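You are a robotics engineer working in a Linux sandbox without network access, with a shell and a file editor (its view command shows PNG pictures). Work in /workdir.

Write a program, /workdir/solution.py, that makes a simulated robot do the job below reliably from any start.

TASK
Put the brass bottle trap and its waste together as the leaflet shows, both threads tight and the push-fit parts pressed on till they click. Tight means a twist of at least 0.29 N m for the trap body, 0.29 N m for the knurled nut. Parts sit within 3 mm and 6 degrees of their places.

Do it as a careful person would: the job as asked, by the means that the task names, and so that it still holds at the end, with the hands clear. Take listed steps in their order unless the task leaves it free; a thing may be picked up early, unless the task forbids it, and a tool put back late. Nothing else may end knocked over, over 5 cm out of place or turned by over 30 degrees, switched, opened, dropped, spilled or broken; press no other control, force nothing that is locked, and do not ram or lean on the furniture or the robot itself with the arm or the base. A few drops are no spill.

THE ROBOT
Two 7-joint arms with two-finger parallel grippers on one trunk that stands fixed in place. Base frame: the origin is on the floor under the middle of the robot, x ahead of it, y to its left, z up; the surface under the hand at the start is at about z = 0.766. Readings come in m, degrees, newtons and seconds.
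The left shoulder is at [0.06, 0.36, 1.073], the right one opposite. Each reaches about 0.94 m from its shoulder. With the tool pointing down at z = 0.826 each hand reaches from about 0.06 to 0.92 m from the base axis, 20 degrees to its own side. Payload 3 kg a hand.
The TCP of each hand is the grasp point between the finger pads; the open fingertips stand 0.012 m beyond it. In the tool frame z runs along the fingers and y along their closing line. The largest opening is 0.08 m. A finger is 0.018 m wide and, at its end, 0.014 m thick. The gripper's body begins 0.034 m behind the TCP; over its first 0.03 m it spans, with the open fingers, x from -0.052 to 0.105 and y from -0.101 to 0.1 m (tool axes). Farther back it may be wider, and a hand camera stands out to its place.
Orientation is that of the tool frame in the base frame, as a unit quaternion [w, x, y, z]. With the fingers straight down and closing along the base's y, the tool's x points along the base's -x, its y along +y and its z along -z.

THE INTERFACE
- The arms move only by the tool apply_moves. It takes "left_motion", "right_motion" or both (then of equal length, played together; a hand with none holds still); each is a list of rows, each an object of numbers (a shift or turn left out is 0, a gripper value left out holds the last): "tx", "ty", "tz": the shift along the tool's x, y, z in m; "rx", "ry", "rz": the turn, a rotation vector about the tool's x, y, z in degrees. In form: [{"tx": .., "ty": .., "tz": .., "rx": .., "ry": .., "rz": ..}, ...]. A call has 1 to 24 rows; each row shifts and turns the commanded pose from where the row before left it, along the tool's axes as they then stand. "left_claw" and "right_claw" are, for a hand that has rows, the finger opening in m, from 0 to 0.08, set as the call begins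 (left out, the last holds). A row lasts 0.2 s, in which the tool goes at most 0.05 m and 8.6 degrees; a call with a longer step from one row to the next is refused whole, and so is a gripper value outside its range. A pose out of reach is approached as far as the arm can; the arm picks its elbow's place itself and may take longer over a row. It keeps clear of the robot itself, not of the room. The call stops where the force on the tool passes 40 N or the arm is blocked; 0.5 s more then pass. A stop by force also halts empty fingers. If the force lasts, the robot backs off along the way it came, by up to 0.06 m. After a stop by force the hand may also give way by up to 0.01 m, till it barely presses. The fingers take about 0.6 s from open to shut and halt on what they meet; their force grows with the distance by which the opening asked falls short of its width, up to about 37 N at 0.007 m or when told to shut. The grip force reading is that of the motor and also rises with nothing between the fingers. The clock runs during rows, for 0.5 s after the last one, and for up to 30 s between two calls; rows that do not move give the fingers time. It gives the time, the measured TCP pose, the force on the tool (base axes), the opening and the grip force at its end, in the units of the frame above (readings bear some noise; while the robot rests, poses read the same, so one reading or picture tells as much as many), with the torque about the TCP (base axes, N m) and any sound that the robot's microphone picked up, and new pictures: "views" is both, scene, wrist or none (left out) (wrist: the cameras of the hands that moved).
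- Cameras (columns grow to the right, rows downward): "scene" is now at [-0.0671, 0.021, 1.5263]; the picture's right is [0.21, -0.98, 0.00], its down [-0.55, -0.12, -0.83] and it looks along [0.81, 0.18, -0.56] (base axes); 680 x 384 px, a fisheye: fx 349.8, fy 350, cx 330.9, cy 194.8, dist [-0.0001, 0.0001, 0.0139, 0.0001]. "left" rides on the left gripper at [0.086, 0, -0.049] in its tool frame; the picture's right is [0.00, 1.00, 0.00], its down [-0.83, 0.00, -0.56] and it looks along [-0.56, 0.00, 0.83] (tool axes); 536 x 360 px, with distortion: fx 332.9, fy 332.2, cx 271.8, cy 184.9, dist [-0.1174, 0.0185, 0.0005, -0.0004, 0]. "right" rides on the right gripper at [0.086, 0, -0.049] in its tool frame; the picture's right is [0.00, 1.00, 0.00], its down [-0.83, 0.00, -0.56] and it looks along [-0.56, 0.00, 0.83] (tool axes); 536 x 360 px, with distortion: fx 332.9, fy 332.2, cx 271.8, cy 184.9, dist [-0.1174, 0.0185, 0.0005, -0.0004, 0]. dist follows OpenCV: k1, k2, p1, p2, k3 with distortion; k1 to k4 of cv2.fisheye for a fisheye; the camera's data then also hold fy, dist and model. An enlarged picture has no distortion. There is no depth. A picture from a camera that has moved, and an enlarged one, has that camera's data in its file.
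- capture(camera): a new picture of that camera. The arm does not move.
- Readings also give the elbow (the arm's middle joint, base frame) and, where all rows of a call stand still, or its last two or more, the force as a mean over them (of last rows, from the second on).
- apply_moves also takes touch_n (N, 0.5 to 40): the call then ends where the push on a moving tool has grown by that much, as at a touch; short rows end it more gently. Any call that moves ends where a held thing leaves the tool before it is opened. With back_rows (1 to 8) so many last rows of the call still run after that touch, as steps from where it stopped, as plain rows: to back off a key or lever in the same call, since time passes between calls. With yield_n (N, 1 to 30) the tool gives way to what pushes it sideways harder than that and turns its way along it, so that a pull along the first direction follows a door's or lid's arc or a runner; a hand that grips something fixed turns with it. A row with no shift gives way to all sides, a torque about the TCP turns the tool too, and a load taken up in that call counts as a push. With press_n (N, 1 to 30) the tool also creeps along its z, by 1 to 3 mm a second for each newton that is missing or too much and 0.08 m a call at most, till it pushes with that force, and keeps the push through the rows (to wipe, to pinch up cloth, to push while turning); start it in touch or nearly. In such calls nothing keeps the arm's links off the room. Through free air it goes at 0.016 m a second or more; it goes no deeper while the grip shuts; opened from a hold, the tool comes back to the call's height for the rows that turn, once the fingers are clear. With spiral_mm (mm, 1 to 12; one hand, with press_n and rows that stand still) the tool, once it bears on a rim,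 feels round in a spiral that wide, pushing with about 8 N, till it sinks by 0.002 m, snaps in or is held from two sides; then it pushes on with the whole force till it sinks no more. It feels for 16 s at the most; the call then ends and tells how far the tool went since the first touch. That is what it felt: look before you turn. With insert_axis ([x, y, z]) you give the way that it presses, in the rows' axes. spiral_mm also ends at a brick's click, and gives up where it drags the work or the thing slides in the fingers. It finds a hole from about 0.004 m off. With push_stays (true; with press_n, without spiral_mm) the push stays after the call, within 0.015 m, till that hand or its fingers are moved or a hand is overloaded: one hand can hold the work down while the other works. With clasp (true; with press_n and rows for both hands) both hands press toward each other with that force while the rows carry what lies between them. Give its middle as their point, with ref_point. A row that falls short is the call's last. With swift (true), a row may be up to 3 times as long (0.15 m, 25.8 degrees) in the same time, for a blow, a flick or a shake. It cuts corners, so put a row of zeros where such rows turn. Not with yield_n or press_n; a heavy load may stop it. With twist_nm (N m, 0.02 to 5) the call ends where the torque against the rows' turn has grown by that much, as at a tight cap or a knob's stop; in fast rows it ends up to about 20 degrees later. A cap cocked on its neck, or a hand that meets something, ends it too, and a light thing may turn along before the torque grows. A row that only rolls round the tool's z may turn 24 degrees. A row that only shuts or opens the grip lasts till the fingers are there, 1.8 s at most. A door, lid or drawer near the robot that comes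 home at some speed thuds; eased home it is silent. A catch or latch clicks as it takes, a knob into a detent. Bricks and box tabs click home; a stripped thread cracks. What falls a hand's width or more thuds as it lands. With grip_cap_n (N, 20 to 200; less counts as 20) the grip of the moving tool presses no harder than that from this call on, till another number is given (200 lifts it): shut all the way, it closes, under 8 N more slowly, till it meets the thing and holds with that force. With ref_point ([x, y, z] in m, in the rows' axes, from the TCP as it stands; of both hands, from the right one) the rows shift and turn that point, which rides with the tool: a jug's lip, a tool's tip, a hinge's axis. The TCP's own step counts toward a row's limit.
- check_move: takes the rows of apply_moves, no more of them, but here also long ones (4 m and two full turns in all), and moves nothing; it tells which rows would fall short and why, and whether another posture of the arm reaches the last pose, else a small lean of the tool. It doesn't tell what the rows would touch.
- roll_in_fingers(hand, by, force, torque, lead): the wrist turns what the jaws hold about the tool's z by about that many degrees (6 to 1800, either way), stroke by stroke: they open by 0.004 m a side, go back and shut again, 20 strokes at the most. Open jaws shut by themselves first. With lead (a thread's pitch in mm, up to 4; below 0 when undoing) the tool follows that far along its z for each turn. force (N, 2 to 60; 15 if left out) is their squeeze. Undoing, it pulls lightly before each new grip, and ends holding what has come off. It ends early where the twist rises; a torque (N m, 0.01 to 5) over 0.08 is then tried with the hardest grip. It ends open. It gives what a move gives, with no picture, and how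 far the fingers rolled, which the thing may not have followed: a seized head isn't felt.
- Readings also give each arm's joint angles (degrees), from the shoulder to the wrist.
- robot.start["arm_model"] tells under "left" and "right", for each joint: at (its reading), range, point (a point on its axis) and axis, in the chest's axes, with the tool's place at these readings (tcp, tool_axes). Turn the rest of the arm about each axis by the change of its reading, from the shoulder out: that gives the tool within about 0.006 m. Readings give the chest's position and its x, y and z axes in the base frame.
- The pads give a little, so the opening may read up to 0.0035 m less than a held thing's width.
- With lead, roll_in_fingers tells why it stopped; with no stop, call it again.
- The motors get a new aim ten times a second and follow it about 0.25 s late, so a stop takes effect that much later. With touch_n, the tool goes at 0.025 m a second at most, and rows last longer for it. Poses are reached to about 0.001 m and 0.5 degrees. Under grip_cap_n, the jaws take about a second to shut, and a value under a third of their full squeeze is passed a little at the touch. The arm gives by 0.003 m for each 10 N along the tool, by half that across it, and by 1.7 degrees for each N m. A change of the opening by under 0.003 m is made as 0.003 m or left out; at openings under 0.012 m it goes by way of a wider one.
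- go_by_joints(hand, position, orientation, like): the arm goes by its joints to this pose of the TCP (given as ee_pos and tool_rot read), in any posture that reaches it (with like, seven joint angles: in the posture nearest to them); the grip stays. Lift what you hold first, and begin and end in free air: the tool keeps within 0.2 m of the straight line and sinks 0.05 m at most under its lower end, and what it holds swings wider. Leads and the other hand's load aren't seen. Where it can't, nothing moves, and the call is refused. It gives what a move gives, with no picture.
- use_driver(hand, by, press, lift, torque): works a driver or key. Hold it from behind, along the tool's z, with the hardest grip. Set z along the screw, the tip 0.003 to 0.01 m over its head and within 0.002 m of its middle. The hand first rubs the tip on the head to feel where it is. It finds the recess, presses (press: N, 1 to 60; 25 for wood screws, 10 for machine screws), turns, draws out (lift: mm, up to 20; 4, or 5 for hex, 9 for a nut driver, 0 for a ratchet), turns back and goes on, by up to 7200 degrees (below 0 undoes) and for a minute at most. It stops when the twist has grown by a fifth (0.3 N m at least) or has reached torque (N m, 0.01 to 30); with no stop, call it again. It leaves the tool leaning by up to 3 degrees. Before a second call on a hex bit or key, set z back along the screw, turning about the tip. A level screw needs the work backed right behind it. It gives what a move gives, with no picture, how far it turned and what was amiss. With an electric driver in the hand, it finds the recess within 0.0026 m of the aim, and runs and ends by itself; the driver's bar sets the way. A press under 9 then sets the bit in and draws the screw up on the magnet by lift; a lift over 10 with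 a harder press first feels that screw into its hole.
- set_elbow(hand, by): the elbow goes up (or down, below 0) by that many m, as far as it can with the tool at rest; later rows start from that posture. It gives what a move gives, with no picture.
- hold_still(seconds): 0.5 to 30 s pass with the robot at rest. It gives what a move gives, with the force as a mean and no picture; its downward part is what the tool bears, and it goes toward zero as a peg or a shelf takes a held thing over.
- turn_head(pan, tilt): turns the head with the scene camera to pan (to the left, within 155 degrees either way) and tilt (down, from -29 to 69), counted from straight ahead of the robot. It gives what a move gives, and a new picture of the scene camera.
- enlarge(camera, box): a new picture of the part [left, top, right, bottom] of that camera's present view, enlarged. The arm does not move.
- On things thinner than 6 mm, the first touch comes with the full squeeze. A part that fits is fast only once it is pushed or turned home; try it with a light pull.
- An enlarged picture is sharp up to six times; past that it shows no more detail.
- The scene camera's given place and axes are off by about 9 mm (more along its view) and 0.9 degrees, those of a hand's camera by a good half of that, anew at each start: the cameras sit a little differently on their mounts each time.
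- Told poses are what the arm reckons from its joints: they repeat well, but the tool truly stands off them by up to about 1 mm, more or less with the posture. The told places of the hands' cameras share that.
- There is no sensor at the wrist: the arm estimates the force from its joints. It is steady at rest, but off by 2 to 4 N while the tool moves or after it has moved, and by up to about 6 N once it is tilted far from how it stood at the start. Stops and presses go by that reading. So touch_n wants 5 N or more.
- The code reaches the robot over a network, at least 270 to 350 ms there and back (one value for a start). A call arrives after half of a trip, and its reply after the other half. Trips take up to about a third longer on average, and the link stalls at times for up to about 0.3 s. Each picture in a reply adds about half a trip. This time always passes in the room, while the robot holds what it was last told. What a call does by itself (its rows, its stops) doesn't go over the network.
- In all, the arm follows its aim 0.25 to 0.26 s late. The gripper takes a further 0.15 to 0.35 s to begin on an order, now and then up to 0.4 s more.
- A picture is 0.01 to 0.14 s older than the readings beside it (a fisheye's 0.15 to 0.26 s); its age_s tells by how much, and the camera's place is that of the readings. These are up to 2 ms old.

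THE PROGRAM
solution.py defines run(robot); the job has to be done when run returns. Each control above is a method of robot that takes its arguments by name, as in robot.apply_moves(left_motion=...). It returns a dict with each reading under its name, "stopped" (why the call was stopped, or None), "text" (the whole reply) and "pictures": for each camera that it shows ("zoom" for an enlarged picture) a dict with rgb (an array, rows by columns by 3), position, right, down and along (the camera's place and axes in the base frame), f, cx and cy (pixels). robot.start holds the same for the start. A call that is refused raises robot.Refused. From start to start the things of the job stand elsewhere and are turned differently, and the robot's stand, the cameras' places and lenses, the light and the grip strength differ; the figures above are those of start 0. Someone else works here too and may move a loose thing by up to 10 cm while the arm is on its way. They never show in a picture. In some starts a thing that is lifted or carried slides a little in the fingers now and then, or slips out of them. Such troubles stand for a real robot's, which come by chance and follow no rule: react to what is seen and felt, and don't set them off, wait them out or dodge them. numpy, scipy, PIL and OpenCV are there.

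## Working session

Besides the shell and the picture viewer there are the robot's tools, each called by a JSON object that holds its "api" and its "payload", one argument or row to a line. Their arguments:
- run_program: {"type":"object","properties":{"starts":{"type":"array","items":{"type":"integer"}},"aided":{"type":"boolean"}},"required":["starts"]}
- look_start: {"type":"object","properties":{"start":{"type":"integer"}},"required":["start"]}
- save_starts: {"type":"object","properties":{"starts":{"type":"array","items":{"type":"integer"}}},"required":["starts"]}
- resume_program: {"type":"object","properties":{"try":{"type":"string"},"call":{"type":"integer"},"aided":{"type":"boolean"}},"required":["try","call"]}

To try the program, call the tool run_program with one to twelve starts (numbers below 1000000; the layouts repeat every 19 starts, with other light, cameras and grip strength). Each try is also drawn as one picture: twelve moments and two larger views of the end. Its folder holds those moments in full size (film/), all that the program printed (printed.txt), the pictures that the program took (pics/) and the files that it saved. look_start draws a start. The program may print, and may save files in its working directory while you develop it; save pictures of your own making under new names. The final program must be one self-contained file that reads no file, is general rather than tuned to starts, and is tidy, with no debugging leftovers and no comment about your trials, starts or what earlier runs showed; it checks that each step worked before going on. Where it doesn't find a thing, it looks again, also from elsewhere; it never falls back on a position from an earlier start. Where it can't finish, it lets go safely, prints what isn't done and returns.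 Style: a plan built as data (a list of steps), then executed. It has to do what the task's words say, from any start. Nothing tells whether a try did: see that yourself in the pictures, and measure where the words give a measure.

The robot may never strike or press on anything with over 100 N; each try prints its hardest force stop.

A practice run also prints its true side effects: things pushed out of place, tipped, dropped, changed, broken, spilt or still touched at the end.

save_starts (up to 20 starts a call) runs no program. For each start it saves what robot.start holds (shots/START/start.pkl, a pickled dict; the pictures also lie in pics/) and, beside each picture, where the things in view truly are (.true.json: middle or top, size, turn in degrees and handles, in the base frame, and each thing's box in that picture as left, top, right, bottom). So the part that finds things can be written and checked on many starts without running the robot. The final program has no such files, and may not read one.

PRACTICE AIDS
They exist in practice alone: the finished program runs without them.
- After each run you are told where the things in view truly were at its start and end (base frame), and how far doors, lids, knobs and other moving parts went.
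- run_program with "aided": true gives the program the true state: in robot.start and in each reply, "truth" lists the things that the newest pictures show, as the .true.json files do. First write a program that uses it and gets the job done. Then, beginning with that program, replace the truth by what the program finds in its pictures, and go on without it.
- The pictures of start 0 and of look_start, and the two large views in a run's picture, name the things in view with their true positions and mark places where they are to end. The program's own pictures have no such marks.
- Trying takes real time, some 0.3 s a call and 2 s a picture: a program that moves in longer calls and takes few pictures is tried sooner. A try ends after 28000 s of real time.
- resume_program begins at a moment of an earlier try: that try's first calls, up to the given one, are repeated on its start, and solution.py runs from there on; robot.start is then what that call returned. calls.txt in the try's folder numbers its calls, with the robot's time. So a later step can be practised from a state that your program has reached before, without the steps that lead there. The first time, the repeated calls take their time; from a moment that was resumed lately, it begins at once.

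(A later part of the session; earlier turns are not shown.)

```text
truly, at the end (base frame, m): black seal middle [0.629, 0.211, 0.785], turned -91.0 degrees; inlet tube middle [0.858, 0.185, 0.83], turned -90.0 degrees; blue washer middle [0.705, 0.22, 0.786], turned -90.0 degrees; white seal middle [0.634, -0.142, 0.787], turned -90.0 degrees; hair catcher middle [0.718, -0.04, 0.793], turned -90.0 degrees; trap body middle [0.783, 0.224, 0.808], turned -90.0 degrees; knurled nut middle [0.72, -0.116, 0.784], turned -90.0 degrees; waste body middle [0.634, -0.051, 0.8], turned -90.0 degrees; waste flange middle [0.633, -0.23, 0.784], turned -90.0 degrees; waste dome middle [0.718, -0.197, 0.787], turned -92.0 degrees; wad of toilet paper middle [0.63, 0.338, 0.783], turned 8.0 degrees; toothbrush middle [0.62, 0.48, 0.774], turned 92.0 degrees; lid middle [0.7, 0.41, 0.814], turned -90.0 degrees; face cream jar middle [0.7, 0.41, 0.791], turned -90.0 degrees
[0.6327, -0.2296, 0.9967] e [-0.3, 0.7, 0.2] [0.2, -0.0, -0.1] F [-2.3, -0.5, 1.4] M [0.1, -0.24, 0.22] w 0.0796  
TRUTH [('waste flange', [0.633, -0.23, 0.784], -90.0, 0, [0.775, 0.793])]
 r 165.1 [0.7174, -0.0395, 0.9972] e [-0.6, 0.8, 0.7] [-0.2, 0.1, 0.1] F [-1.7, -1.0, 2.4] M [0.08, -0.2, 0.1] w 0.0354  
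 r 166.7 [0.7177, -0.0391, 0.888] e [-0.3, 1.2, -0.0] [0.0, -0.0, 0.1] F [-1.9, -0.7, 0.9] M [-0.03, -0.18, -0.03] w 0.0354  
 r 168.5 [0.7174, -0.0393, 0.8285] e [-0.6, 1.0, 0.5] [0.0, -0.0, 0.1] F [-0.4, -0.5, 2.8] M [0.04, -0.07, 0.07] w 0.0354  
down r 170.4 [0.7173, -0.0391, 0.8079] e [-0.7, 1.2, -0.1] [-0.1, 0.0, 0.1] F [-0.1, 1.1, 2.7] M [-0.11, -0.01, 0.26] w 0.0354  
grip r 172.0 [0.7174, -0.0393, 0.808] e [-0.6, 1.0, -0.0] [-0.1, 0.0, 0.1] F [-0.1, 1.1, 3.0] M [-0.11, -0.01, 0.26] w 0.0112  
lift r 174.3 [0.7174, -0.0395, 1.008] e [-0.6, 0.8, 0.0] [-0.1, 0.0, 0.1] F [-1.3, -0.4, 0.7] M [-0.11, -0.18, 0.03] w 0.0112  
open r 176.3 [0.7173, -0.039, 1.0088] e [-0.7, 1.3, 0.8] [0.0, -0.0, 0.1] F [-1.7, -0.4, 1.6] M [-0.1, -0.2, 0.02] w 0.0799  ['heard: thud']
 r 178.0 [0.7173, -0.0391, 1.0088] e [-0.7, 1.2, 0.8] [-0.1, 0.0, 0.1] F [-1.6, -0.4, 1.4] M [-0.1, -0.2, 0.01] w 0.0799  
TRUTH [('hair catcher', [0.718, -0.04, 0.793], -90.0, 0, [0.775, 0.811])]
 r 180.7 [0.7199, -0.2041, 1.0084] e [-0.1, 1.2, 0.4] [0.1, -0.1, 0.2] F [-1.3, -0.4, 1.4] M [-0.11, -0.2, -0.01] w 0.07  
 r 182.6 [0.7195, -0.2043, 0.8718] e [-0.5, 1.0, -0.2] [0.0, -0.0, 0.1] F [-0.8, -0.7, 1.9] M [-0.03, -0.08, 0.08] w 0.07  
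 r 184.5 [0.7199, -0.204, 0.8119] e [-0.1, 1.3, -0.1] [0.0, -0.0, 0.1] F [-0.9, -0.6, 2.6] M [-0.01, -0.16, 0.1] w 0.07  
down r 186.4 [0.7194, -0.204, 0.7924] e [-0.6, 1.3, 0.4] [-0.1, -0.1, 0.1] F [-0.7, -0.8, 2.7] M [0.03, -0.09, 0.15] w 0.07  
grip r 188.3 [0.7193, -0.2041, 0.7923] e [-0.7, 1.2, 0.3] [-0.1, -0.1, 0.1] F [-0.8, -0.7, 2.3] M [0.01, -0.11, 0.14] w 0.053  
lift r 190.6 [0.7192, -0.2044, 0.9925] e [-0.8, 0.9, 0.5] [0.0, -0.0, 0.1] F [-0.9, -0.9, -0.6] M [-0.05, -0.12, 0.13] w 0.053  
open r 192.1 [0.7193, -0.2042, 0.9927] e [-0.7, 1.1, 0.7] [0.0, -0.1, 0.1] F [-1.1, -0.9, 0.9] M [-0.06, -0.14, 0.15] w 0.0799  ['heard: thud']
 r 193.8 [0.7193, -0.2042, 0.9926] e [-0.7, 1.1, 0.6] [0.0, -0.0, 0.1] F [-1.1, -0.7, 0.8] M [-0.08, -0.14, 0.15] w 0.0799  
TRUTH [('waste dome', [0.718, -0.197, 0.787], -92.0, 31, [0.763, 0.811])]
 r 197.7 [0.36, -0.3691, 1.0796] e [0.0, 0.9, -0.4] [0.1, -0.3, 0.1] F [0.3, -0.5, 2.0] M [0.04, -0.08, 0.05] w 0.0799

start 14: the program ran to its end; ended at 186 s after 133 calls; force stops 0; side effects: trap waste was dropped, not set down; trap body was dropped, not set down; trap flange was dropped, not set down; trap nut was dropped, not set down; trap plug was dropped, not set down; picture: runs/016_start14/film.png
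truly, at the start (base frame, m): black seal middle [0.578, 0.21, 0.785], turned -90.0 degrees; inlet tube middle [0.808, 0.185, 0.83], turned -90.0 degrees; blue washer middle [0.655, 0.22, 0.786], turned -90.0 degrees; white seal middle [0.583, -0.14, 0.786], turned -90.0 degrees; hair catcher middle [0.668, -0.04, 0.793], turned -90.0 degrees; trap body middle [0.733, 0.224, 0.808], turned -90.0 degrees; knurled nut middle [0.67, -0.115, 0.784], turned -90.0 degrees; waste body middle [0.583, -0.05, 0.8], turned -90.0 degrees; waste flange middle [0.583, -0.23, 0.784], turned -90.0 degrees; waste dome middle [0.67, -0.205, 0.783], turned -90.0 degrees; wad of toilet paper middle [0.58, 0.338, 0.783], turned 8.0 degrees; lid middle [0.65, 0.41, 0.814], turned -90.0 degrees; wad of toilet paper middle [0.674, 0.328, 0.785], turned 121.0 degrees; face cream jar middle [0.65, 0.41, 0.791], turned -90.0 degrees; toothbrush middle [0.57, 0.48, 0.774], turned 92.0 degrees; trap bottle middle [0.633, 0.075, 0.816], turned -90.0 degrees
truly, at the end (base frame, m): black seal middle [0.578, 0.209, 0.785], turned -90.0 degrees; inlet tube middle [0.808, 0.185, 0.83], turned -90.0 degrees; blue washer middle [0.655, 0.22, 0.786], turned -90.0 degrees; white seal middle [0.583, -0.141, 0.786], turned -90.0 degrees; hair catcher middle [0.667, -0.04, 0.793], turned -90.0 degrees; trap body middle [0.733, 0.223, 0.808], turned -90.0 degrees; knurled nut middle [0.669, -0.116, 0.784], turned -90.0 degrees; waste body middle [0.582, -0.05, 0.8], turned -90.0 degrees; waste flange middle [0.582, -0.23, 0.784], turned -90.0 degrees; waste dome middle [0.67, -0.206, 0.783], turned -90.0 degrees; wad of toilet paper middle [0.58, 0.338, 0.783], turned 8.0 degrees; toothbrush middle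 [0.57, 0.48, 0.774], turned 92.0 degrees; lid middle [0.65, 0.41, 0.814], turned -90.0 degrees; face cream jar middle [0.65, 0.41, 0.791], turned -90.0 degrees; wad of toilet paper middle [0.674, 0.328, 0.785], turned 121.0 degrees
d']
 r 149.7 [0.5826, -0.2293, 0.9967] e [-0.4, 1.0, 0.2] [0.1, -0.1, 0.1] F [0.9, 0.0, -0.6] M [0.13, 0.09, 0.03] w 0.0796  
TRUTH [('waste flange', [0.582, -0.23, 0.784], -90.0, 0, [0.775, 0.793])]
 r 152.6 [0.6674, -0.0392, 0.9964] e [-0.6, 1.1, -0.1] [-0.1, 0.0, -0.1] F [0.2, -0.4, -1.8] M [0.06, -0.12, -0.05] w 0.0357  
 r 154.3 [0.6676, -0.0399, 0.8874] e [-0.4, 0.4, -0.6] [0.1, -0.1, 0.0] F [0.3, 0.9, -0.3] M [0.05, 0.07, 0.09] w 0.0357  
 r 155.9 [0.6677, -0.0394, 0.8283] e [-0.3, 0.9, 0.3] [0.1, -0.1, 0.0] F [0.3, -0.3, -0.4] M [-0.01, 0.01, -0.01] w 0.0357  
down r 157.7 [0.6678, -0.0395, 0.8079] e [-0.2, 0.8, -0.1] [0.1, -0.0, 0.0] F [0.2, 0.4, -0.6] M [-0.01, 0.09, 0.2] w 0.0357  
grip r 159.1 [0.6678, -0.0396, 0.8078] e [-0.2, 0.7, -0.2] [0.1, -0.1, 0.0] F [0.5, 0.2, -0.8] M [0.01, 0.1, 0.2] w 0.011  
lift r 161.3 [0.6671, -0.0388, 1.0076] e [-0.9, 1.5, -0.4] [-0.0, -0.0, -0.1] F [0.7, -0.5, -2.0] M [0.11, 0.06, 0.09] w 0.011  
open r 163.3 [0.667, -0.0386, 1.0078] e [-1.0, 1.7, -0.2] [0.0, -0.1, 0.0] F [0.6, -0.5, -1.7] M [0.13, 0.05, 0.06] w 0.0798  ['heard: thud']
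 r 164.9 [0.667, -0.0386, 1.0078] e [-1.0, 1.7, -0.2] [0.0, -0.1, 0.0] F [0.7, -0.4, -1.7] M [0.12, 0.05, 0.06] w 0.0798  
TRUTH [('hair catcher', [0.667, -0.04, 0.793], -90.0, 0, [0.775, 0.811])]
 r 167.5 [0.6692, -0.2045, 1.0086] e [-0.8, 0.8, 0.6] [0.0, -0.1, 0.3] F [1.5, 1.0, -1.7] M [0.01, 0.3, -0.06] w 0.0698  
 r 169.2 [0.6703, -0.2044, 0.8722] e [0.3, 0.9, 0.2] [-0.1, -0.1, 0.2] F [0.9, -1.1, 1.1] M [0.15, 0.04, 0.04] w 0.0698  
 r 170.9 [0.6709, -0.2049, 0.8129] e [0.9, 0.4, 0.9] [-0.1, -0.1, 0.1] F [-0.1, 0.0, -0.9] M [0.06, 0.15, 0.01] w 0.0698  
down r 172.7 [0.6705, -0.204, 0.7922] e [0.5, 1.3, 0.2] [-0.1, -0.1, 0.2] F [0.3, -0.5, -0.9] M [0.06, 0.08, 0.18] w 0.0698  
grip r 174.8 [0.6703, -0.2043, 0.7917] e [0.3, 1.0, -0.3] [0.0, -0.1, 0.2] F [0.2, -0.9, -0.8] M [0.07, 0.11, 0.16] w 0.0529  
lift r 177.0 [0.6694, -0.2048, 0.992] e [-0.6, 0.5, 0.0] [-0.1, 0.0, 0.2] F [-0.3, 0.4, -1.3] M [0.0, 0.1, -0.09] w 0.0529  
open r 178.4 [0.6697, -0.2048, 0.9922] e [-0.3, 0.5, 0.2] [-0.1, 0.0, 0.2] F [-0.5, 0.4, 0.3] M [-0.01, 0.08, -0.09] w 0.0799  ['heard: thud']
 r 180.0 [0.6696, -0.2048, 0.992] e [-0.4, 0.5, 0.0] [-0.1, 0.0, 0.2] F [-0.5, 0.5, 0.1] M [-0.01, 0.09, -0.09] w 0.0799  
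TRUTH [('waste dome', [0.67, -0.206, 0.783], -90.0, 0, [0.775, 0.792])]
 r 183.5 [0.3598, -0.3694, 1.0799] e [-0.2, 0.6, -0.1] [0.0, -0.3, 0.2] F [0.3, 0.0, -1.2] M [0.18, 0.07, 0.03] w 0.0799

start 12: the program ran to its end; ended at 197 s after 135 calls; force stops 0; side effects: trap nut was dropped, not set down; trap body was dropped, not set down; trap plug was dropped, not set down; picture: runs/016_start12/film.png
truly, at the start (base frame, m): black seal middle [0.628, 0.26, 0.785], turned -90.0 degrees; inlet tube middle [0.858, 0.235, 0.83], turned -90.0 degrees; blue washer middle [0.705, 0.27, 0.786], turned -90.0 degrees; white seal middle [0.633, -0.09, 0.786], turned -90.0 degrees; hair catcher middle [0.718, 0.01, 0.793], turned -90.0 degrees; trap body middle [0.783, 0.274, 0.808], turned -90.0 degrees; knurled nut middle [0.72, -0.065, 0.784], turned -90.0 degrees; waste body middle [0.633, 0.0, 0.8], turned -90.0 degrees; waste flange middle [0.633, -0.18, 0.784], turned -90.0 degrees; waste dome middle [0.72, -0.155, 0.783], turned -90.0 degrees; wad of toilet paper middle [0.63, 0.388, 0.783], turned 8.0 degrees; bottle trap leaflet middle [0.835, -0.035, 0.923], turned -90.0 degrees; trap bottle middle [0.683, 0.125, 0.816], turned -90.0 degrees; lid middle [0.7, 0.46, 0.814], turned -90.0 degrees; wad of toilet paper middle [0.724, 0.378, 0.785], turned 121.0 degrees; bottle trap board middle [0.738, 0.045, 0.779], turned -90.0 degrees
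truly, at the end (base frame, m): black seal middle [0.628, 0.26, 0.785], turned -90.0 degrees; inlet tube middle [0.858, 0.235, 0.83], turned -90.0 degrees; blue washer middle [0.705, 0.27, 0.786], turned -90.0 degrees; white seal middle [0.632, -0.091, 0.786], turned -90.0 degrees; hair catcher middle [0.718, 0.009, 0.793], turned -90.0 degrees; trap body middle [0.783, 0.272, 0.808], turned -90.0 degrees; knurled nut middle [0.719, -0.065, 0.784], turned -90.0 degrees; waste body middle [0.633, -0.007, 0.8], turned -90.0 degrees; waste flange middle [0.633, -0.18, 0.784], turned -92.0 degrees; waste dome middle [0.72, -0.154, 0.783], turned -90.0 degrees; wad of toilet paper middle [0.63, 0.388, 0.783], turned 8.0 degrees; toothbrush middle [0.62, 0.53, 0.774], turned 92.0 degrees; lid middle [0.7, 0.46, 0.814], turned -90.0 degrees
07, 0.08] w 0.08  
 r 158.8 [0.6325, -0.1799, 0.928] e [0.0, 0.1, 0.2] [0.0, 0.0, 0.0] F [0.0, 0.0, -0.9] M [-0.01, -0.06, 0.08] w 0.08  
TRUTH [('waste flange', [0.633, -0.18, 0.784], -92.0, 0, [0.775, 0.793])]
 r 161.7 [0.7181, 0.0097, 0.9286] e [0.1, -0.0, 0.8] [-0.0, 0.2, -0.1] F [-0.1, -1.4, -0.9] M [0.15, -0.2, -0.06] w 0.0349  
 r 162.9 [0.7177, 0.0097, 0.888] e [-0.3, 0.0, 0.0] [0.1, 0.1, 0.0] F [0.5, -1.3, -0.6] M [0.21, -0.02, 0.03] w 0.0349  
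 r 164.7 [0.7182, 0.0099, 0.8287] e [0.2, 0.2, 0.7] [0.1, 0.1, 0.0] F [-0.8, -1.2, -0.4] M [0.25, -0.12, 0.14] w 0.0349  
down r 166.5 [0.7179, 0.0093, 0.8078] e [-0.1, -0.4, -0.2] [0.1, 0.1, 0.0] F [0.1, -0.4, 0.8] M [-0.02, -0.17, 0.25] w 0.0349  
grip r 168.0 [0.7179, 0.0093, 0.8078] e [-0.1, -0.4, -0.2] [0.1, 0.1, 0.0] F [0.4, -0.7, 0.6] M [0.01, -0.16, 0.24] w 0.0109  
lift r 170.2 [0.7182, 0.0098, 1.008] e [0.2, 0.1, -0.0] [0.1, 0.2, 0.0] F [-0.8, -0.8, -1.4] M [0.05, -0.13, 0.0] w 0.0109  
open r 172.0 [0.7178, 0.0094, 1.0085] e [-0.2, -0.3, 0.5] [0.1, 0.1, 0.0] F [-1.1, -0.5, -1.0] M [0.04, -0.14, 0.13] w 0.08  ['heard: thud']
 r 173.7 [0.7178, 0.0094, 1.0085] e [-0.2, -0.3, 0.5] [0.1, 0.1, 0.0] F [-1.1, -0.6, -0.9] M [0.06, -0.13, 0.11] w 0.08  
TRUTH [('hair catcher', [0.718, 0.009, 0.793], -90.0, 0, [0.775, 0.811])]
 r 177.1 [0.7199, -0.1547, 1.0084] e [-0.1, 0.6, 0.4] [0.1, 0.1, 0.0] F [-1.0, -0.7, -0.8] M [0.14, -0.16, 0.06] w 0.0701  
 r 179.8 [0.7202, -0.1554, 0.8721] e [0.2, -0.1, 0.1] [0.1, 0.1, 0.0] F [1.2, 0.0, 0.0] M [0.01, 0.1, 0.06] w 0.0701  
 r 181.7 [0.7199, -0.1555, 0.8127] e [-0.1, -0.2, 0.7] [0.1, 0.2, 0.0] F [-0.3, 0.4, -0.6] M [0.03, -0.07, 0.16] w 0.0701  
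down r 183.5 [0.72, -0.1559, 0.7927] e [-0.0, -0.6, 0.7] [0.1, 0.1, 0.0] F [-0.6, -0.4, 1.3] M [0.11, -0.09, 0.13] w 0.0701  
grip r 185.6 [0.72, -0.1557, 0.7928] e [-0.0, -0.4, 0.8] [0.1, 0.1, 0.0] F [-0.8, -0.9, 1.7] M [0.18, -0.1, 0.17] w 0.0528  
lift r 187.8 [0.7204, -0.1555, 0.9921] e [0.4, -0.2, 0.1] [0.1, 0.2, 0.0] F [-0.3, -1.0, -2.1] M [0.09, 0.0, 0.02] w 0.0528  
open r 189.1 [0.7198, -0.1554, 0.9927] e [-0.2, -0.1, 0.7] [0.1, 0.1, 0.0] F [-0.3, -0.7, -0.8] M [0.03, 0.02, 0.08] w 0.08  ['heard: thud']
 r 190.8 [0.7198, -0.1554, 0.9926] e [-0.2, -0.1, 0.6] [0.1, 0.1, 0.0] F [-0.4, -0.6, -0.5] M [0.02, 0.02, 0.08] w 0.08  
TRUTH [('waste dome', [0.72, -0.154, 0.783], -90.0, 0, [0.775, 0.792])]
 r 194.6 [0.3597, -0.3705, 1.0799] e [-0.3, -0.5, -0.1] [0.2, -0.1, -0.0] F [1.0, -1.4, -1.0] M [0.26, 0.07, 0.06] w 0.08
```

```bash
cd /workdir; ls; wc -l runs/016_start{10,3,7,0}/printed.txt; cat dev/devlib.py; cat dev/e5.py
```

```text
__pycache__
dev
pics
runs
shots
solution.py
start0
survey.py
  366 runs/016_start10/printed.txt
  195 runs/016_start3/printed.txt
   85 runs/016_start7/printed.txt
   31 runs/016_start0/printed.txt
  677 total
import numpy as np, pickle, cv2
from scipy.spatial.transform import Rotation as Rot
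def Rq(q): return Rot.from_quat([q[1],q[2],q[3],q[0]]).as_matrix()
DOWN=Rq([0,0,1,0])
def ori(yaw=0,tilt=0):
    return Rot.from_euler('z',yaw,degrees=True).as_matrix()@Rot.from_euler('y',-tilt,degrees=True).as_matrix()@DOWN
def project(pic,P):
    P=np.atleast_2d(P)-pic['position']
    x,y,z=P@pic['right'],P@pic['down'],P@pic['along']
    x,y=x/z,y/z
    if pic.get('model')=='radial':
        k1,k2,p1,p2,k3=pic['dist'];r2=x*x+y*y;g=1+k1*r2+k2*r2**2+k3*r2**3
        x,y=x*g+2*p1*x*y+p2*(r2+2*x*x),y*g+p1*(r2+2*y*y)+2*p2*x*y
    elif pic.get('model')=='fisheye':
        r=np.hypot(x,y)+1e-12;t=np.arctan(r);k=pic['dist']
        g=t*(1+k[0]*t**2+k[1]*t**4+k[2]*t**6+k[3]*t**8)/r;x,y=x*g,y*g
    return np.c_[pic['cx']+pic['f']*x,pic['cy']+pic.get('fy',pic['f'])*y]
class Dev:
    def __init__(s,robot):
        s.r=robot;s.st=robot.start;s.shots=[];s.full={}
        s.cmd={h:(np.array(s.st[h+'_ee_pos']),Rq(s.st[h+'_tool_rot'])) for h in('left','right')}
    def pose(s,h): return np.array(s.st[h+'_ee_pos']),Rq(s.st[h+'_tool_rot'])
    def brief(s,h,tag=''):
        st=s.st
        extra=[l for l in st['text'].split('\n') if not l.startswith(('left_','right_','clock','chest','head','left joints allow','right joints allow','stops so far','stopped in'))]
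        print(tag,h,'t',st['clock'],'p',st[h+'_ee_pos'],'q',st[h+'_tool_rot'],'F',st[h+'_wrist_force'],'M',st[h+'_moment'],'w',st[h+'_gripper_width'],st[h+'_grip_force'],'stop',st['stopped'],extra)
    def mv(s,h,p,R=None,step=0.04,claw=None,tag='',still=0,**kw):
        p0,R0=s.pose(h)
        if R is None: R=R0
        p=np.array(p,float)
        rv=Rot.from_matrix(R0.T@R).as_rotvec()
        n=int(max(np.linalg.norm(p-p0)/step,np.degrees(np.linalg.norm(rv))/8))+1
        rows=[];Rc=R0
        for i in range(n):
            t=Rc.T@(p-p0)/n; r=np.degrees(rv/n)
            rows.append(dict(tx=t[0],ty=t[1],tz=t[2],rx=r[0],ry=r[1],rz=r[2]))
            Rc=Rc@Rot.from_rotvec(rv/n).as_matrix()
        rows+=[dict(tx=0)]*still
        if claw is not None: kw[h+'_claw']=claw
        for i in range(0,len(rows),24):
            s.st=s.r.apply_moves(**{h+'_motion':rows[i:i+24]},**kw)
            if s.st['stopped']: break
        s.brief(h,tag)
        return s.st
    def rows(s,h,rows,claw=None,tag='',**kw):
        if claw is not None: kw[h+'_claw']=claw
        s.st=s.r.apply_moves(**{h+'_motion':rows},**kw); s.brief(h,tag); return s.st
    def keep(s,r,cam,key,tag):
        pic=dict(r['pictures'][key]);pic['cam']=cam;pic['tag']=tag
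        st=r if 'left_ee_pos' in r else s.st
        if cam!='scene':
            pic['tp']=np.array(st[cam+'_ee_pos']);pic['tq']=st[cam+'_tool_rot'];pic['w']=st[cam+'_gripper_width'];pic['joints']=st[cam+'_joint angles']
        pic['truth']=r.get('truth')
        s.shots.append(pic);return pic
    def cap(s,cam,tag=''):
        s.full[cam]=s.keep(s.r.capture(camera=cam),cam,cam,tag);return s.full[cam]
    def zoom(s,cam,P,size,tag=''):
        pic=s.full[cam];u,v=project(pic,P)[0];d=np.linalg.norm(np.array(P)-pic['position'])
        h=size/2*pic['f']/d;H,W=pic['rgb'].shape[:2]
        box=[max(0,u-h),max(0,v-h),min(W,u+h),min(H,v+h)]
        if box[2]-box[0]<10 or box[3]-box[1]<10: print('not in view',tag);return
        return s.keep(s.r.enlarge(camera=cam,box=[int(round(b)) for b in box]),cam,'zoom',tag)
    def aim(s,h,P,dist,yaw,tilt,up=0):
        R=ori(yaw,tilt);al=R@np.array([-0.5616,0,0.8274]);dn=R@np.array([-0.8274,0,-0.5616])
        c=np.array(P)-dist*(al*np.cos(np.radians(up))-dn*np.sin(np.radians(up)))
        return s.mv(h,c-R@np.array([0.086,0,-0.049]),R)
    def save(s,name='shots.pkl'): pickle.dump(s.shots,open(name,'wb'))
FL=np.diag([-1,-1,1.])
def quat(R):
    q=Rot.from_matrix(R).as_quat();return [float(q[3]),float(q[0]),float(q[1]),float(q[2])]
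class D2(Dev):
    def brief(s,h,tag=''):
        st=s.st;p,R=s.pose(h);e=(p-s.cmd[h][0])*1e3;a=np.degrees(Rot.from_matrix(R@s.cmd[h][1].T).as_rotvec())
        extra=[l[:150] for l in st['text'].split('\n') if not l.startswith(('left_','right_','clock','chest','head','left joints allow','right joints allow','stops so far','stopped in'))]
        print(tag,h[0],st['clock'],st[h+'_ee_pos'],'e',e.round(1).tolist(),a.round(1).tolist(),'F',st[h+'_wrist_force'],'M',st[h+'_moment'],'w',st[h+'_gripper_width'],(st['stopped'] or '')[11:90],extra or '')
    def rows(s,h,rows,claw=None,tag='',**kw):
        if claw is not None: kw[h+'_claw']=claw
        p0,R0=p,R=s.cmd[h]
        for r in rows:
            p=p+R@[r.get(k,0) for k in('tx','ty','tz')];R=R@Rot.from_rotvec(np.radians([r.get(k,0) for k in('rx','ry','rz')])).as_matrix()
        s.st=s.r.apply_moves(**{h+'_motion':rows},**kw);m=s.pose(h);stop=s.st['stopped'] or ''
        if "row's line" in stop:
            u=(p-p0)/np.linalg.norm(p-p0);p=p0+u*(u@(m[0]-p0))
        elif stop or 'out of reach' in s.st['text'] or 'press_n' in kw: p,R=m
        s.cmd[h]=(p,R);s.brief(h,tag);return s.st
    def mv(s,h,p,R=None,step=0.045,claw=None,tag='',still=0,**kw):
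        p0,R0=s.cmd[h]
        if R is None: R=R0
        p=np.array(p,float);rv=Rot.from_matrix(R0.T@R).as_rotvec()
        n=int(max(np.linalg.norm(p-p0)/step,np.degrees(np.linalg.norm(rv))/8.5))+1;rows=[];Rc=R0
        for i in range(n):
            t=Rc.T@(p-p0)/n; r=np.degrees(rv/n)
            rows.append(dict(tx=t[0],ty=t[1],tz=t[2],rx=r[0],ry=r[1],rz=r[2]));Rc=Rc@Rot.from_rotvec(rv/n).as_matrix()
        rows+=[dict(tx=0)]*still
        for i in range(0,len(rows),24):
            s.rows(h,rows[i:i+24],claw,tag,**kw)
            if s.st['stopped']: break
    def gj(s,h,p,R,like,tag='gj'):
        s.st=s.r.go_by_joints(hand=h,position=[float(v) for v in p],orientation=quat(R),like=like);s.cmd[h]=(np.array(p,float),R);s.brief(h,tag);print('   q',s.st[h+'_joint angles'])
def run(robot):
    d=D2(robot);V=ori(0,0);SG={'left':1,'right':-1}
    def park(h,z=1.08): d.mv(h,[0.36,0.40*SG[h] if h=='left' else -0.37,z],V,claw=0.08)
    park('left');park('right')
    r=robot.turn_head(pan=0,tilt=48);d.full['scene']=d.keep(r,'scene','scene','head')
    T={t['name']:t for t in r['truth']}
    B=np.array(T['black seal']['centre'][:2])-[-.055,.135];B=B.round(3);print('B',B,list(r.keys()))
    for box in ([100,60,330,290],[230,60,460,290],[360,60,590,290],[140,40,540,330]): d.keep(robot.enlarge(camera='scene',box=box),'scene','zoom','survey')
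    def P(x,y,z): return np.array([B[0]+x,B[1]+y-0.0003,z])
    def zm(h,tag,box=[110,130,434,346]):
        r=robot.enlarge(camera=h,box=box);d.keep(r,h,'zoom',tag);return r
    def look(h,p,tag,size=0.11):
        tp,R=d.pose(h);c=R.T@(np.array(p)-tp)-[0.086,0,-0.049];x,y,z=c[1],c@[-.8274,0,-.5616],c@[-.5616,0,.8274]
        u,v,s=272+333*x/z,185+333*y/z,size/2*333/z
        return zm(h,tag,[int(max(0,u-1.3*s)),int(max(0,v-s)),int(min(536,u+1.3*s)),int(min(360,v+s))])
    def show(r,*names): print('TRUTH',[(t['name'],t['centre'],t['yaw'],t['tilt'],t['foot_top_z']) for t in r['truth'] if t['name'] in names])
    def where(r,name):
        t=[t for t in r['truth'] if t['name']==name];return t[0] if t else None
    def down(h,n,s,**kw):
        v=d.cmd[h][1].T@[0,0,-s];return d.rows(h,[dict(tx=v[0],ty=v[1],tz=v[2])]*n,**kw)
    def shut(h,cap=200): d.rows(h,[dict(tx=0)],claw=0,tag='grip',grip_cap_n=cap)
    def opn(h,w): d.rows(h,[dict(tx=0)],claw=w,tag='open')
    def spin(h,c,deg,n,dz=0,pre=0,post=0,**kw):
        p,R=d.cmd[h];Z=Rot.from_euler('z',-deg/n,degrees=True).as_matrix();a=p-np.r_[c,p[2]];t=R.T@(Z@a-a+[0,0,-dz/n]);v=R.T@[0,0,-deg/n]
        return d.rows(h,[dict(tx=0)]*pre+[dict(tx=t[0],ty=t[1],tz=t[2],rx=v[0],ry=v[1],rz=v[2])]*n+[dict(tx=0)]*post,**kw)
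    def calib(h):
        off=np.array([-.03,.03*SG[h],0]) if h=='right' else np.zeros(3)
        for yaw,z,o in ((-60,.94,0),(60,.94,0),(0,.99,-.05),(0,.895,0)):
            d.mv(h,P(o,0,z)+off,ori(yaw+(-20 if h=='left' else 20),0),still=1);look(h,P(0,0,.835),'cal',0.11)
        if h=='left':
            d.mv(h,P(0,0,.878),V,claw=0.03);down(h,16,.001,touch_n=6,tag='rim');d.mv(h,P(0,0,.95),V)
    HOME={'black seal':(-.055,.135),'blue washer':(.022,.145),'trap body':(.1,.1645),'inlet tube':(.175,.11),'hair catcher':(.035,-.115),'knurled nut':(.037,-.19),'waste body':(-.05,-.125),'white seal':(-.05,-.215),'waste flange':(-.05,-.305),'waste dome':(.037,-.28)}
    GRIP={'black seal':(.8005,.016),'blue washer':(.7955,.052),'trap body':(.8415,.06),'inlet tube':(.867,.05),'hair catcher':(.808,.035),'knurled nut':(.7905,.065),'waste body':(.820,.075),'white seal':(.8005,.018),'waste flange':(.7965,.072),'waste dome':(.792,.07)}
    def pick(h,name,R=V,z=None):
        gz,w=GRIP[name];p=P(*HOME[name],gz);wall='seal' in name;e=np.array([0,-.0236,0])*wall
        zz=max(d.cmd[h][0][2],gz+.08)
        d.mv(h,np.r_[p[:2],zz],R,claw=w);d.mv(h,p+[0,0,.08],R,still=1);r=look(h,p-[0,0,.012],name,0.13 if 'tube' in name or 'trap' in name else .085);t=where(r,name)
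        if t and name!='trap body' and np.hypot(*(t['centre'][:2]-p[:2]))>.002:
            print('MOVED',t);p[:2]=t['centre'][:2];p[2]+=t['foot_top_z'][0]-(.783 if wall or 'blue' in name else .775)
        d.mv(h,p+e+[0,0,.02],R);d.mv(h,p+e-[0,0,.006*wall],R,step=.002 if wall else .005,touch_n=6,tag='down')
        shut(h,20 if wall else 200);g=d.pose(h)[0]-p+[0,0,gz]
        d.mv(h,np.r_[(p+e)[:2],z],R,step=.03,tag='lift')
        if d.st['stopped'] or d.st[h+'_gripper_width']<.002:
            show(robot.capture(camera='scene'),name);raise RuntimeError('lost '+name)
        return g
    def over(h,name,g,z,R=V):
        d.mv(h,P(g[0],g[1],d.cmd[h][0][2]),R,step=.03);d.mv(h,P(g[0],g[1],z+.03),R,still=1);zm(h,'hold '+name)
        d.mv(h,P(g[0],g[1],z+.003),R,step=.01)
    def after(h,w,*names,up=.07):
        opn(h,w);z=d.cmd[h][0][2];d.mv(h,d.cmd[h][0]+[0,0,up],still=1);show(look(h,P(0,0,z-.03),'after '+names[0],.12),*names)
    def fine(h,c,goal,n=14,step=1.5):
        m0=d.st[h+'_moment'][2]
        for j in range(n):
            spin(h,c,step,1,post=2,tag='fine')
            if d.st[h+'_moment'][2]-m0>goal: return True
    def chain(phase,mode):
        h='left';calib(h);c=P(0,0,0)[:2]
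        g=pick(h,'black seal',z=.905);over(h,'black',g,.873);down(h,12,.0008,touch_n=6,tag='neck');after(h,.014,'black seal')
        g=pick(h,'trap body',z=.955);over(h,'body',g,.925)
        if phase: d.rows(h,[dict(rz=-phase/6)]*6)
        down(h,16,.001,touch_n=8,tag='touch');yaw=phase;total=-phase
        for k in range(8):
            n=int((yaw+120)/10);y0=d.cmd[h][1]
            spin(h,c,n*10,n,dz=.0015*n/36,twist_nm=.35,tag='turn%d'%k);stop=d.st['stopped']
            Rn=d.pose(h)[1];y=np.degrees(np.arctan2(-Rn[1,0],-Rn[0,0]));total+=yaw-y;print('total',total)
            show(zm(h,'turn'),'trap body')
            if stop: break
            if mode=='roll' and total>800: break
            d.rows(h,[dict(tx=0)]*3+[dict(rz=-24)]*9,claw=.05);d.mv(h,np.r_[c,d.cmd[h][0][2]],ori(120,0));shut(h);yaw=120
        if mode=='roll':
            opn(h,.05);d.mv(h,np.r_[c,d.cmd[h][0][2]],V)
            for k in range(2):
                d.st=robot.roll_in_fingers(hand=h,by=500,force=35,torque=.36,lead=1.5);d.cmd[h]=d.pose(h);d.brief(h,'roll');print(d.st['text'][-400:]);show(zm(h,'turn'),'trap body')
        else:
            opn(h,.05);shut(h);fine(h,c,.36)
        after(h,.05,'trap body');d.mv(h,d.cmd[h][0],V) if abs(Rot.from_matrix(d.cmd[h][1].T@V).magnitude())<2.5 else None
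        R=ori(-20,35);d.mv(h,P(.05,.12,1.0),R);g=pick(h,'inlet tube',R,z=1.035);over(h,'tube',g,.912+g[2]-.775,R)
        down(h,24,.0022,touch_n=10,tag='tube');down(h,20,.001,touch_n=30,tag='tube push');after(h,.05,'inlet tube')
        d.mv(h,P(0,.1,1.04),V);g=pick(h,'blue washer',z=1.025);over(h,'blue',g,.978+g[2]-.783);down(h,24,.002,touch_n=12,tag='blue');after(h,.052,'blue washer','inlet tube',up=.1)
        park('left');h='right';d.mv(h,P(0,-.19,1.0),V);g=pick(h,'knurled nut',z=1.03);over(h,'nut',g,.978+g[2]-.775);down(h,24,.002,touch_n=12,tag='nut');after(h,.065,'knurled nut','blue washer',up=.1)
        park('right');h='left';tilt=62;O=lambda y:ori(y,tilt)@FL;zt=.921
        pos=lambda y,z:np.r_[c,z]-.004*O(y)[:,2]*[1,1,0]
        d.gj(h,pos(-130,1.03),O(-130),[50,40,-45,90,70,100,40]);d.mv(h,pos(-130,.99),claw=.07);d.mv(h,pos(-130,zt),step=.005,touch_n=8,tag='side');show(zm(h,'side'),'knurled nut','trap body')
        total=0
        for k in range(18):
            spin(h,c,-100,12,tag='back');d.mv(h,pos(-30,zt-total*.0015/360),O(-30));shut(h);print('   q',d.st[h+'_joint angles'])
            a=12 if mode!='slow' or total<600 else 24
            spin(h,c,100,a,dz=.0005+.0015*100/360,twist_nm=.35,tag='nut%d'%k);stop=d.st['stopped']
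            Rn=d.pose(h)[1];y=np.degrees(np.arctan2(Rn[1,2],Rn[0,2]));total+=-30-y;print('total',total)
            if stop:
                opn(h,.07);show(zm(h,'nutturn'),'knurled nut','trap body');shut(h);ok=fine(h,c,.36,8);opn(h,.07);show(zm(h,'nutturn'),'knurled nut','trap body')
                if ok: break
                d.mv(h,pos(-130,zt-total*.0015/360),O(-130),step=.0005)
            else:
                opn(h,.07)
                if k%3==0: show(zm(h,'nutturn'),'knurled nut','trap body')
        if mode=='strip':
            shut(h)
            for j in range(14):
                spin(h,c,3,1,post=2,tag='strip')
                if j%2: show(zm(h,'nutturn'),'knurled nut','trap body')
            opn(h,.07)
        d.mv(h,d.cmd[h][0]+[0,0,.11],step=.02);d.gj(h,[.4,.35,1.1],V,[0,-20,0,130,0,70,0]);h='right';d.mv(h,P(0,-.19,1.0),V)
        g=pick(h,'waste body',z=1.07);over(h,'waste',g,.978+g[2]-.775);down(h,24,.002,touch_n=10,tag='waste');down(h,20,.001,touch_n=20,tag='push');down(h,20,.001,touch_n=31,tag='push')
        foot=d.pose(h)[0][2]-g[2]+.775;after(h,.075,'waste body');print('foot',foot);d.mv(h,d.cmd[h][0]+[0,-.1,0])
        g=pick(h,'white seal',z=foot+.1);over(h,'white',g,foot+.065);down(h,12,.0008,touch_n=6,tag='collar');after(h,.016,'white seal',up=.05);d.mv(h,d.cmd[h][0]+[0,-.1,0])
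        g=pick(h,'waste flange',z=foot+.105);over(h,'flange',g,foot+.05+g[2]-.775);down(h,20,.001,touch_n=10,tag='flange');down(h,20,.001,touch_n=31,tag='push');after(h,.072,'waste flange',up=.05);d.mv(h,d.cmd[h][0]+[0,-.1,0])
        g=pick(h,'hair catcher',z=foot+.12);over(h,'hair',g,foot+.056+g[2]-.775);down(h,24,.001,touch_n=10,tag='hair');after(h,.035,'hair catcher',up=.05);d.mv(h,d.cmd[h][0]+[0,-.1,0])
        g=pick(h,'waste dome',z=foot+.125);over(h,'dome',g,foot+.074+g[2]-.775);down(h,24,.001,touch_n=8,tag='dome');down(h,20,.001,touch_n=16,tag='push');down(h,20,.001,touch_n=31,tag='push');after(h,.07,'waste dome','hair catcher',up=.05)
        park(h,1.12);d.cap('scene');d.zoom('scene',P(0,0,.91),.35,'end')
    def data(height):
        for h,names in(('left',['black seal','blue washer','trap body']),('right',['knurled nut','waste body','white seal','waste flange','hair catcher','waste dome'])):
            calib(h)
            for n in names:
                if n in T and T[n]['tilt']>5:
                    p=np.array(T[n]['centre']);d.mv(h,np.r_[p[:2],.95],V);d.mv(h,p+[0,0,.08],V,still=1);look(h,p,'lying '+n);d.mv(h,p+[0,0,.17]);continue
                try: pick(h,n,z=GRIP[n][0]+height)
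                except RuntimeError as e: print(e)
                opn(h,.08 if 'seal' not in n else .016);d.rows(h,[dict(tx=0)]*4);r=zm(h,'dropped '+n,[0,0,536,360]);show(r,n);t=where(r,n)
                if t: look(h,t['centre'],'dropped '+n,.1)
            if h=='left' and 'inlet tube' in T:
                p=np.array(T['inlet tube']['centre']);d.mv(h,np.r_[p[:2]-[.06*(p[2]>.8),0],.97],ori(-15,12),still=1);look(h,p,'inlet tube',.15)
            park(h)
        for box in ([100,60,330,290],[230,60,460,290],[360,60,590,290],[140,40,540,330]): d.keep(robot.enlarge(camera='scene',box=box),'scene','zoom','survey2')
    k=tuple(B);odd=any(T[n]['tilt']>5 for n in('inlet tube','hair catcher') if n in T)
    try:
        if odd: data(.12)
        elif k==(.583,.125): chain(0,'slow')
        elif k==(.583,.075): chain(70,'roll')
        elif k==(.583,.025): chain(-100,'strip')
        elif k==(.583,-.025): chain(30,'plain')
        else: data(.2 if B[1]>.05 else .15)
    except RuntimeError as e: print(e)
    finally: d.save()
```

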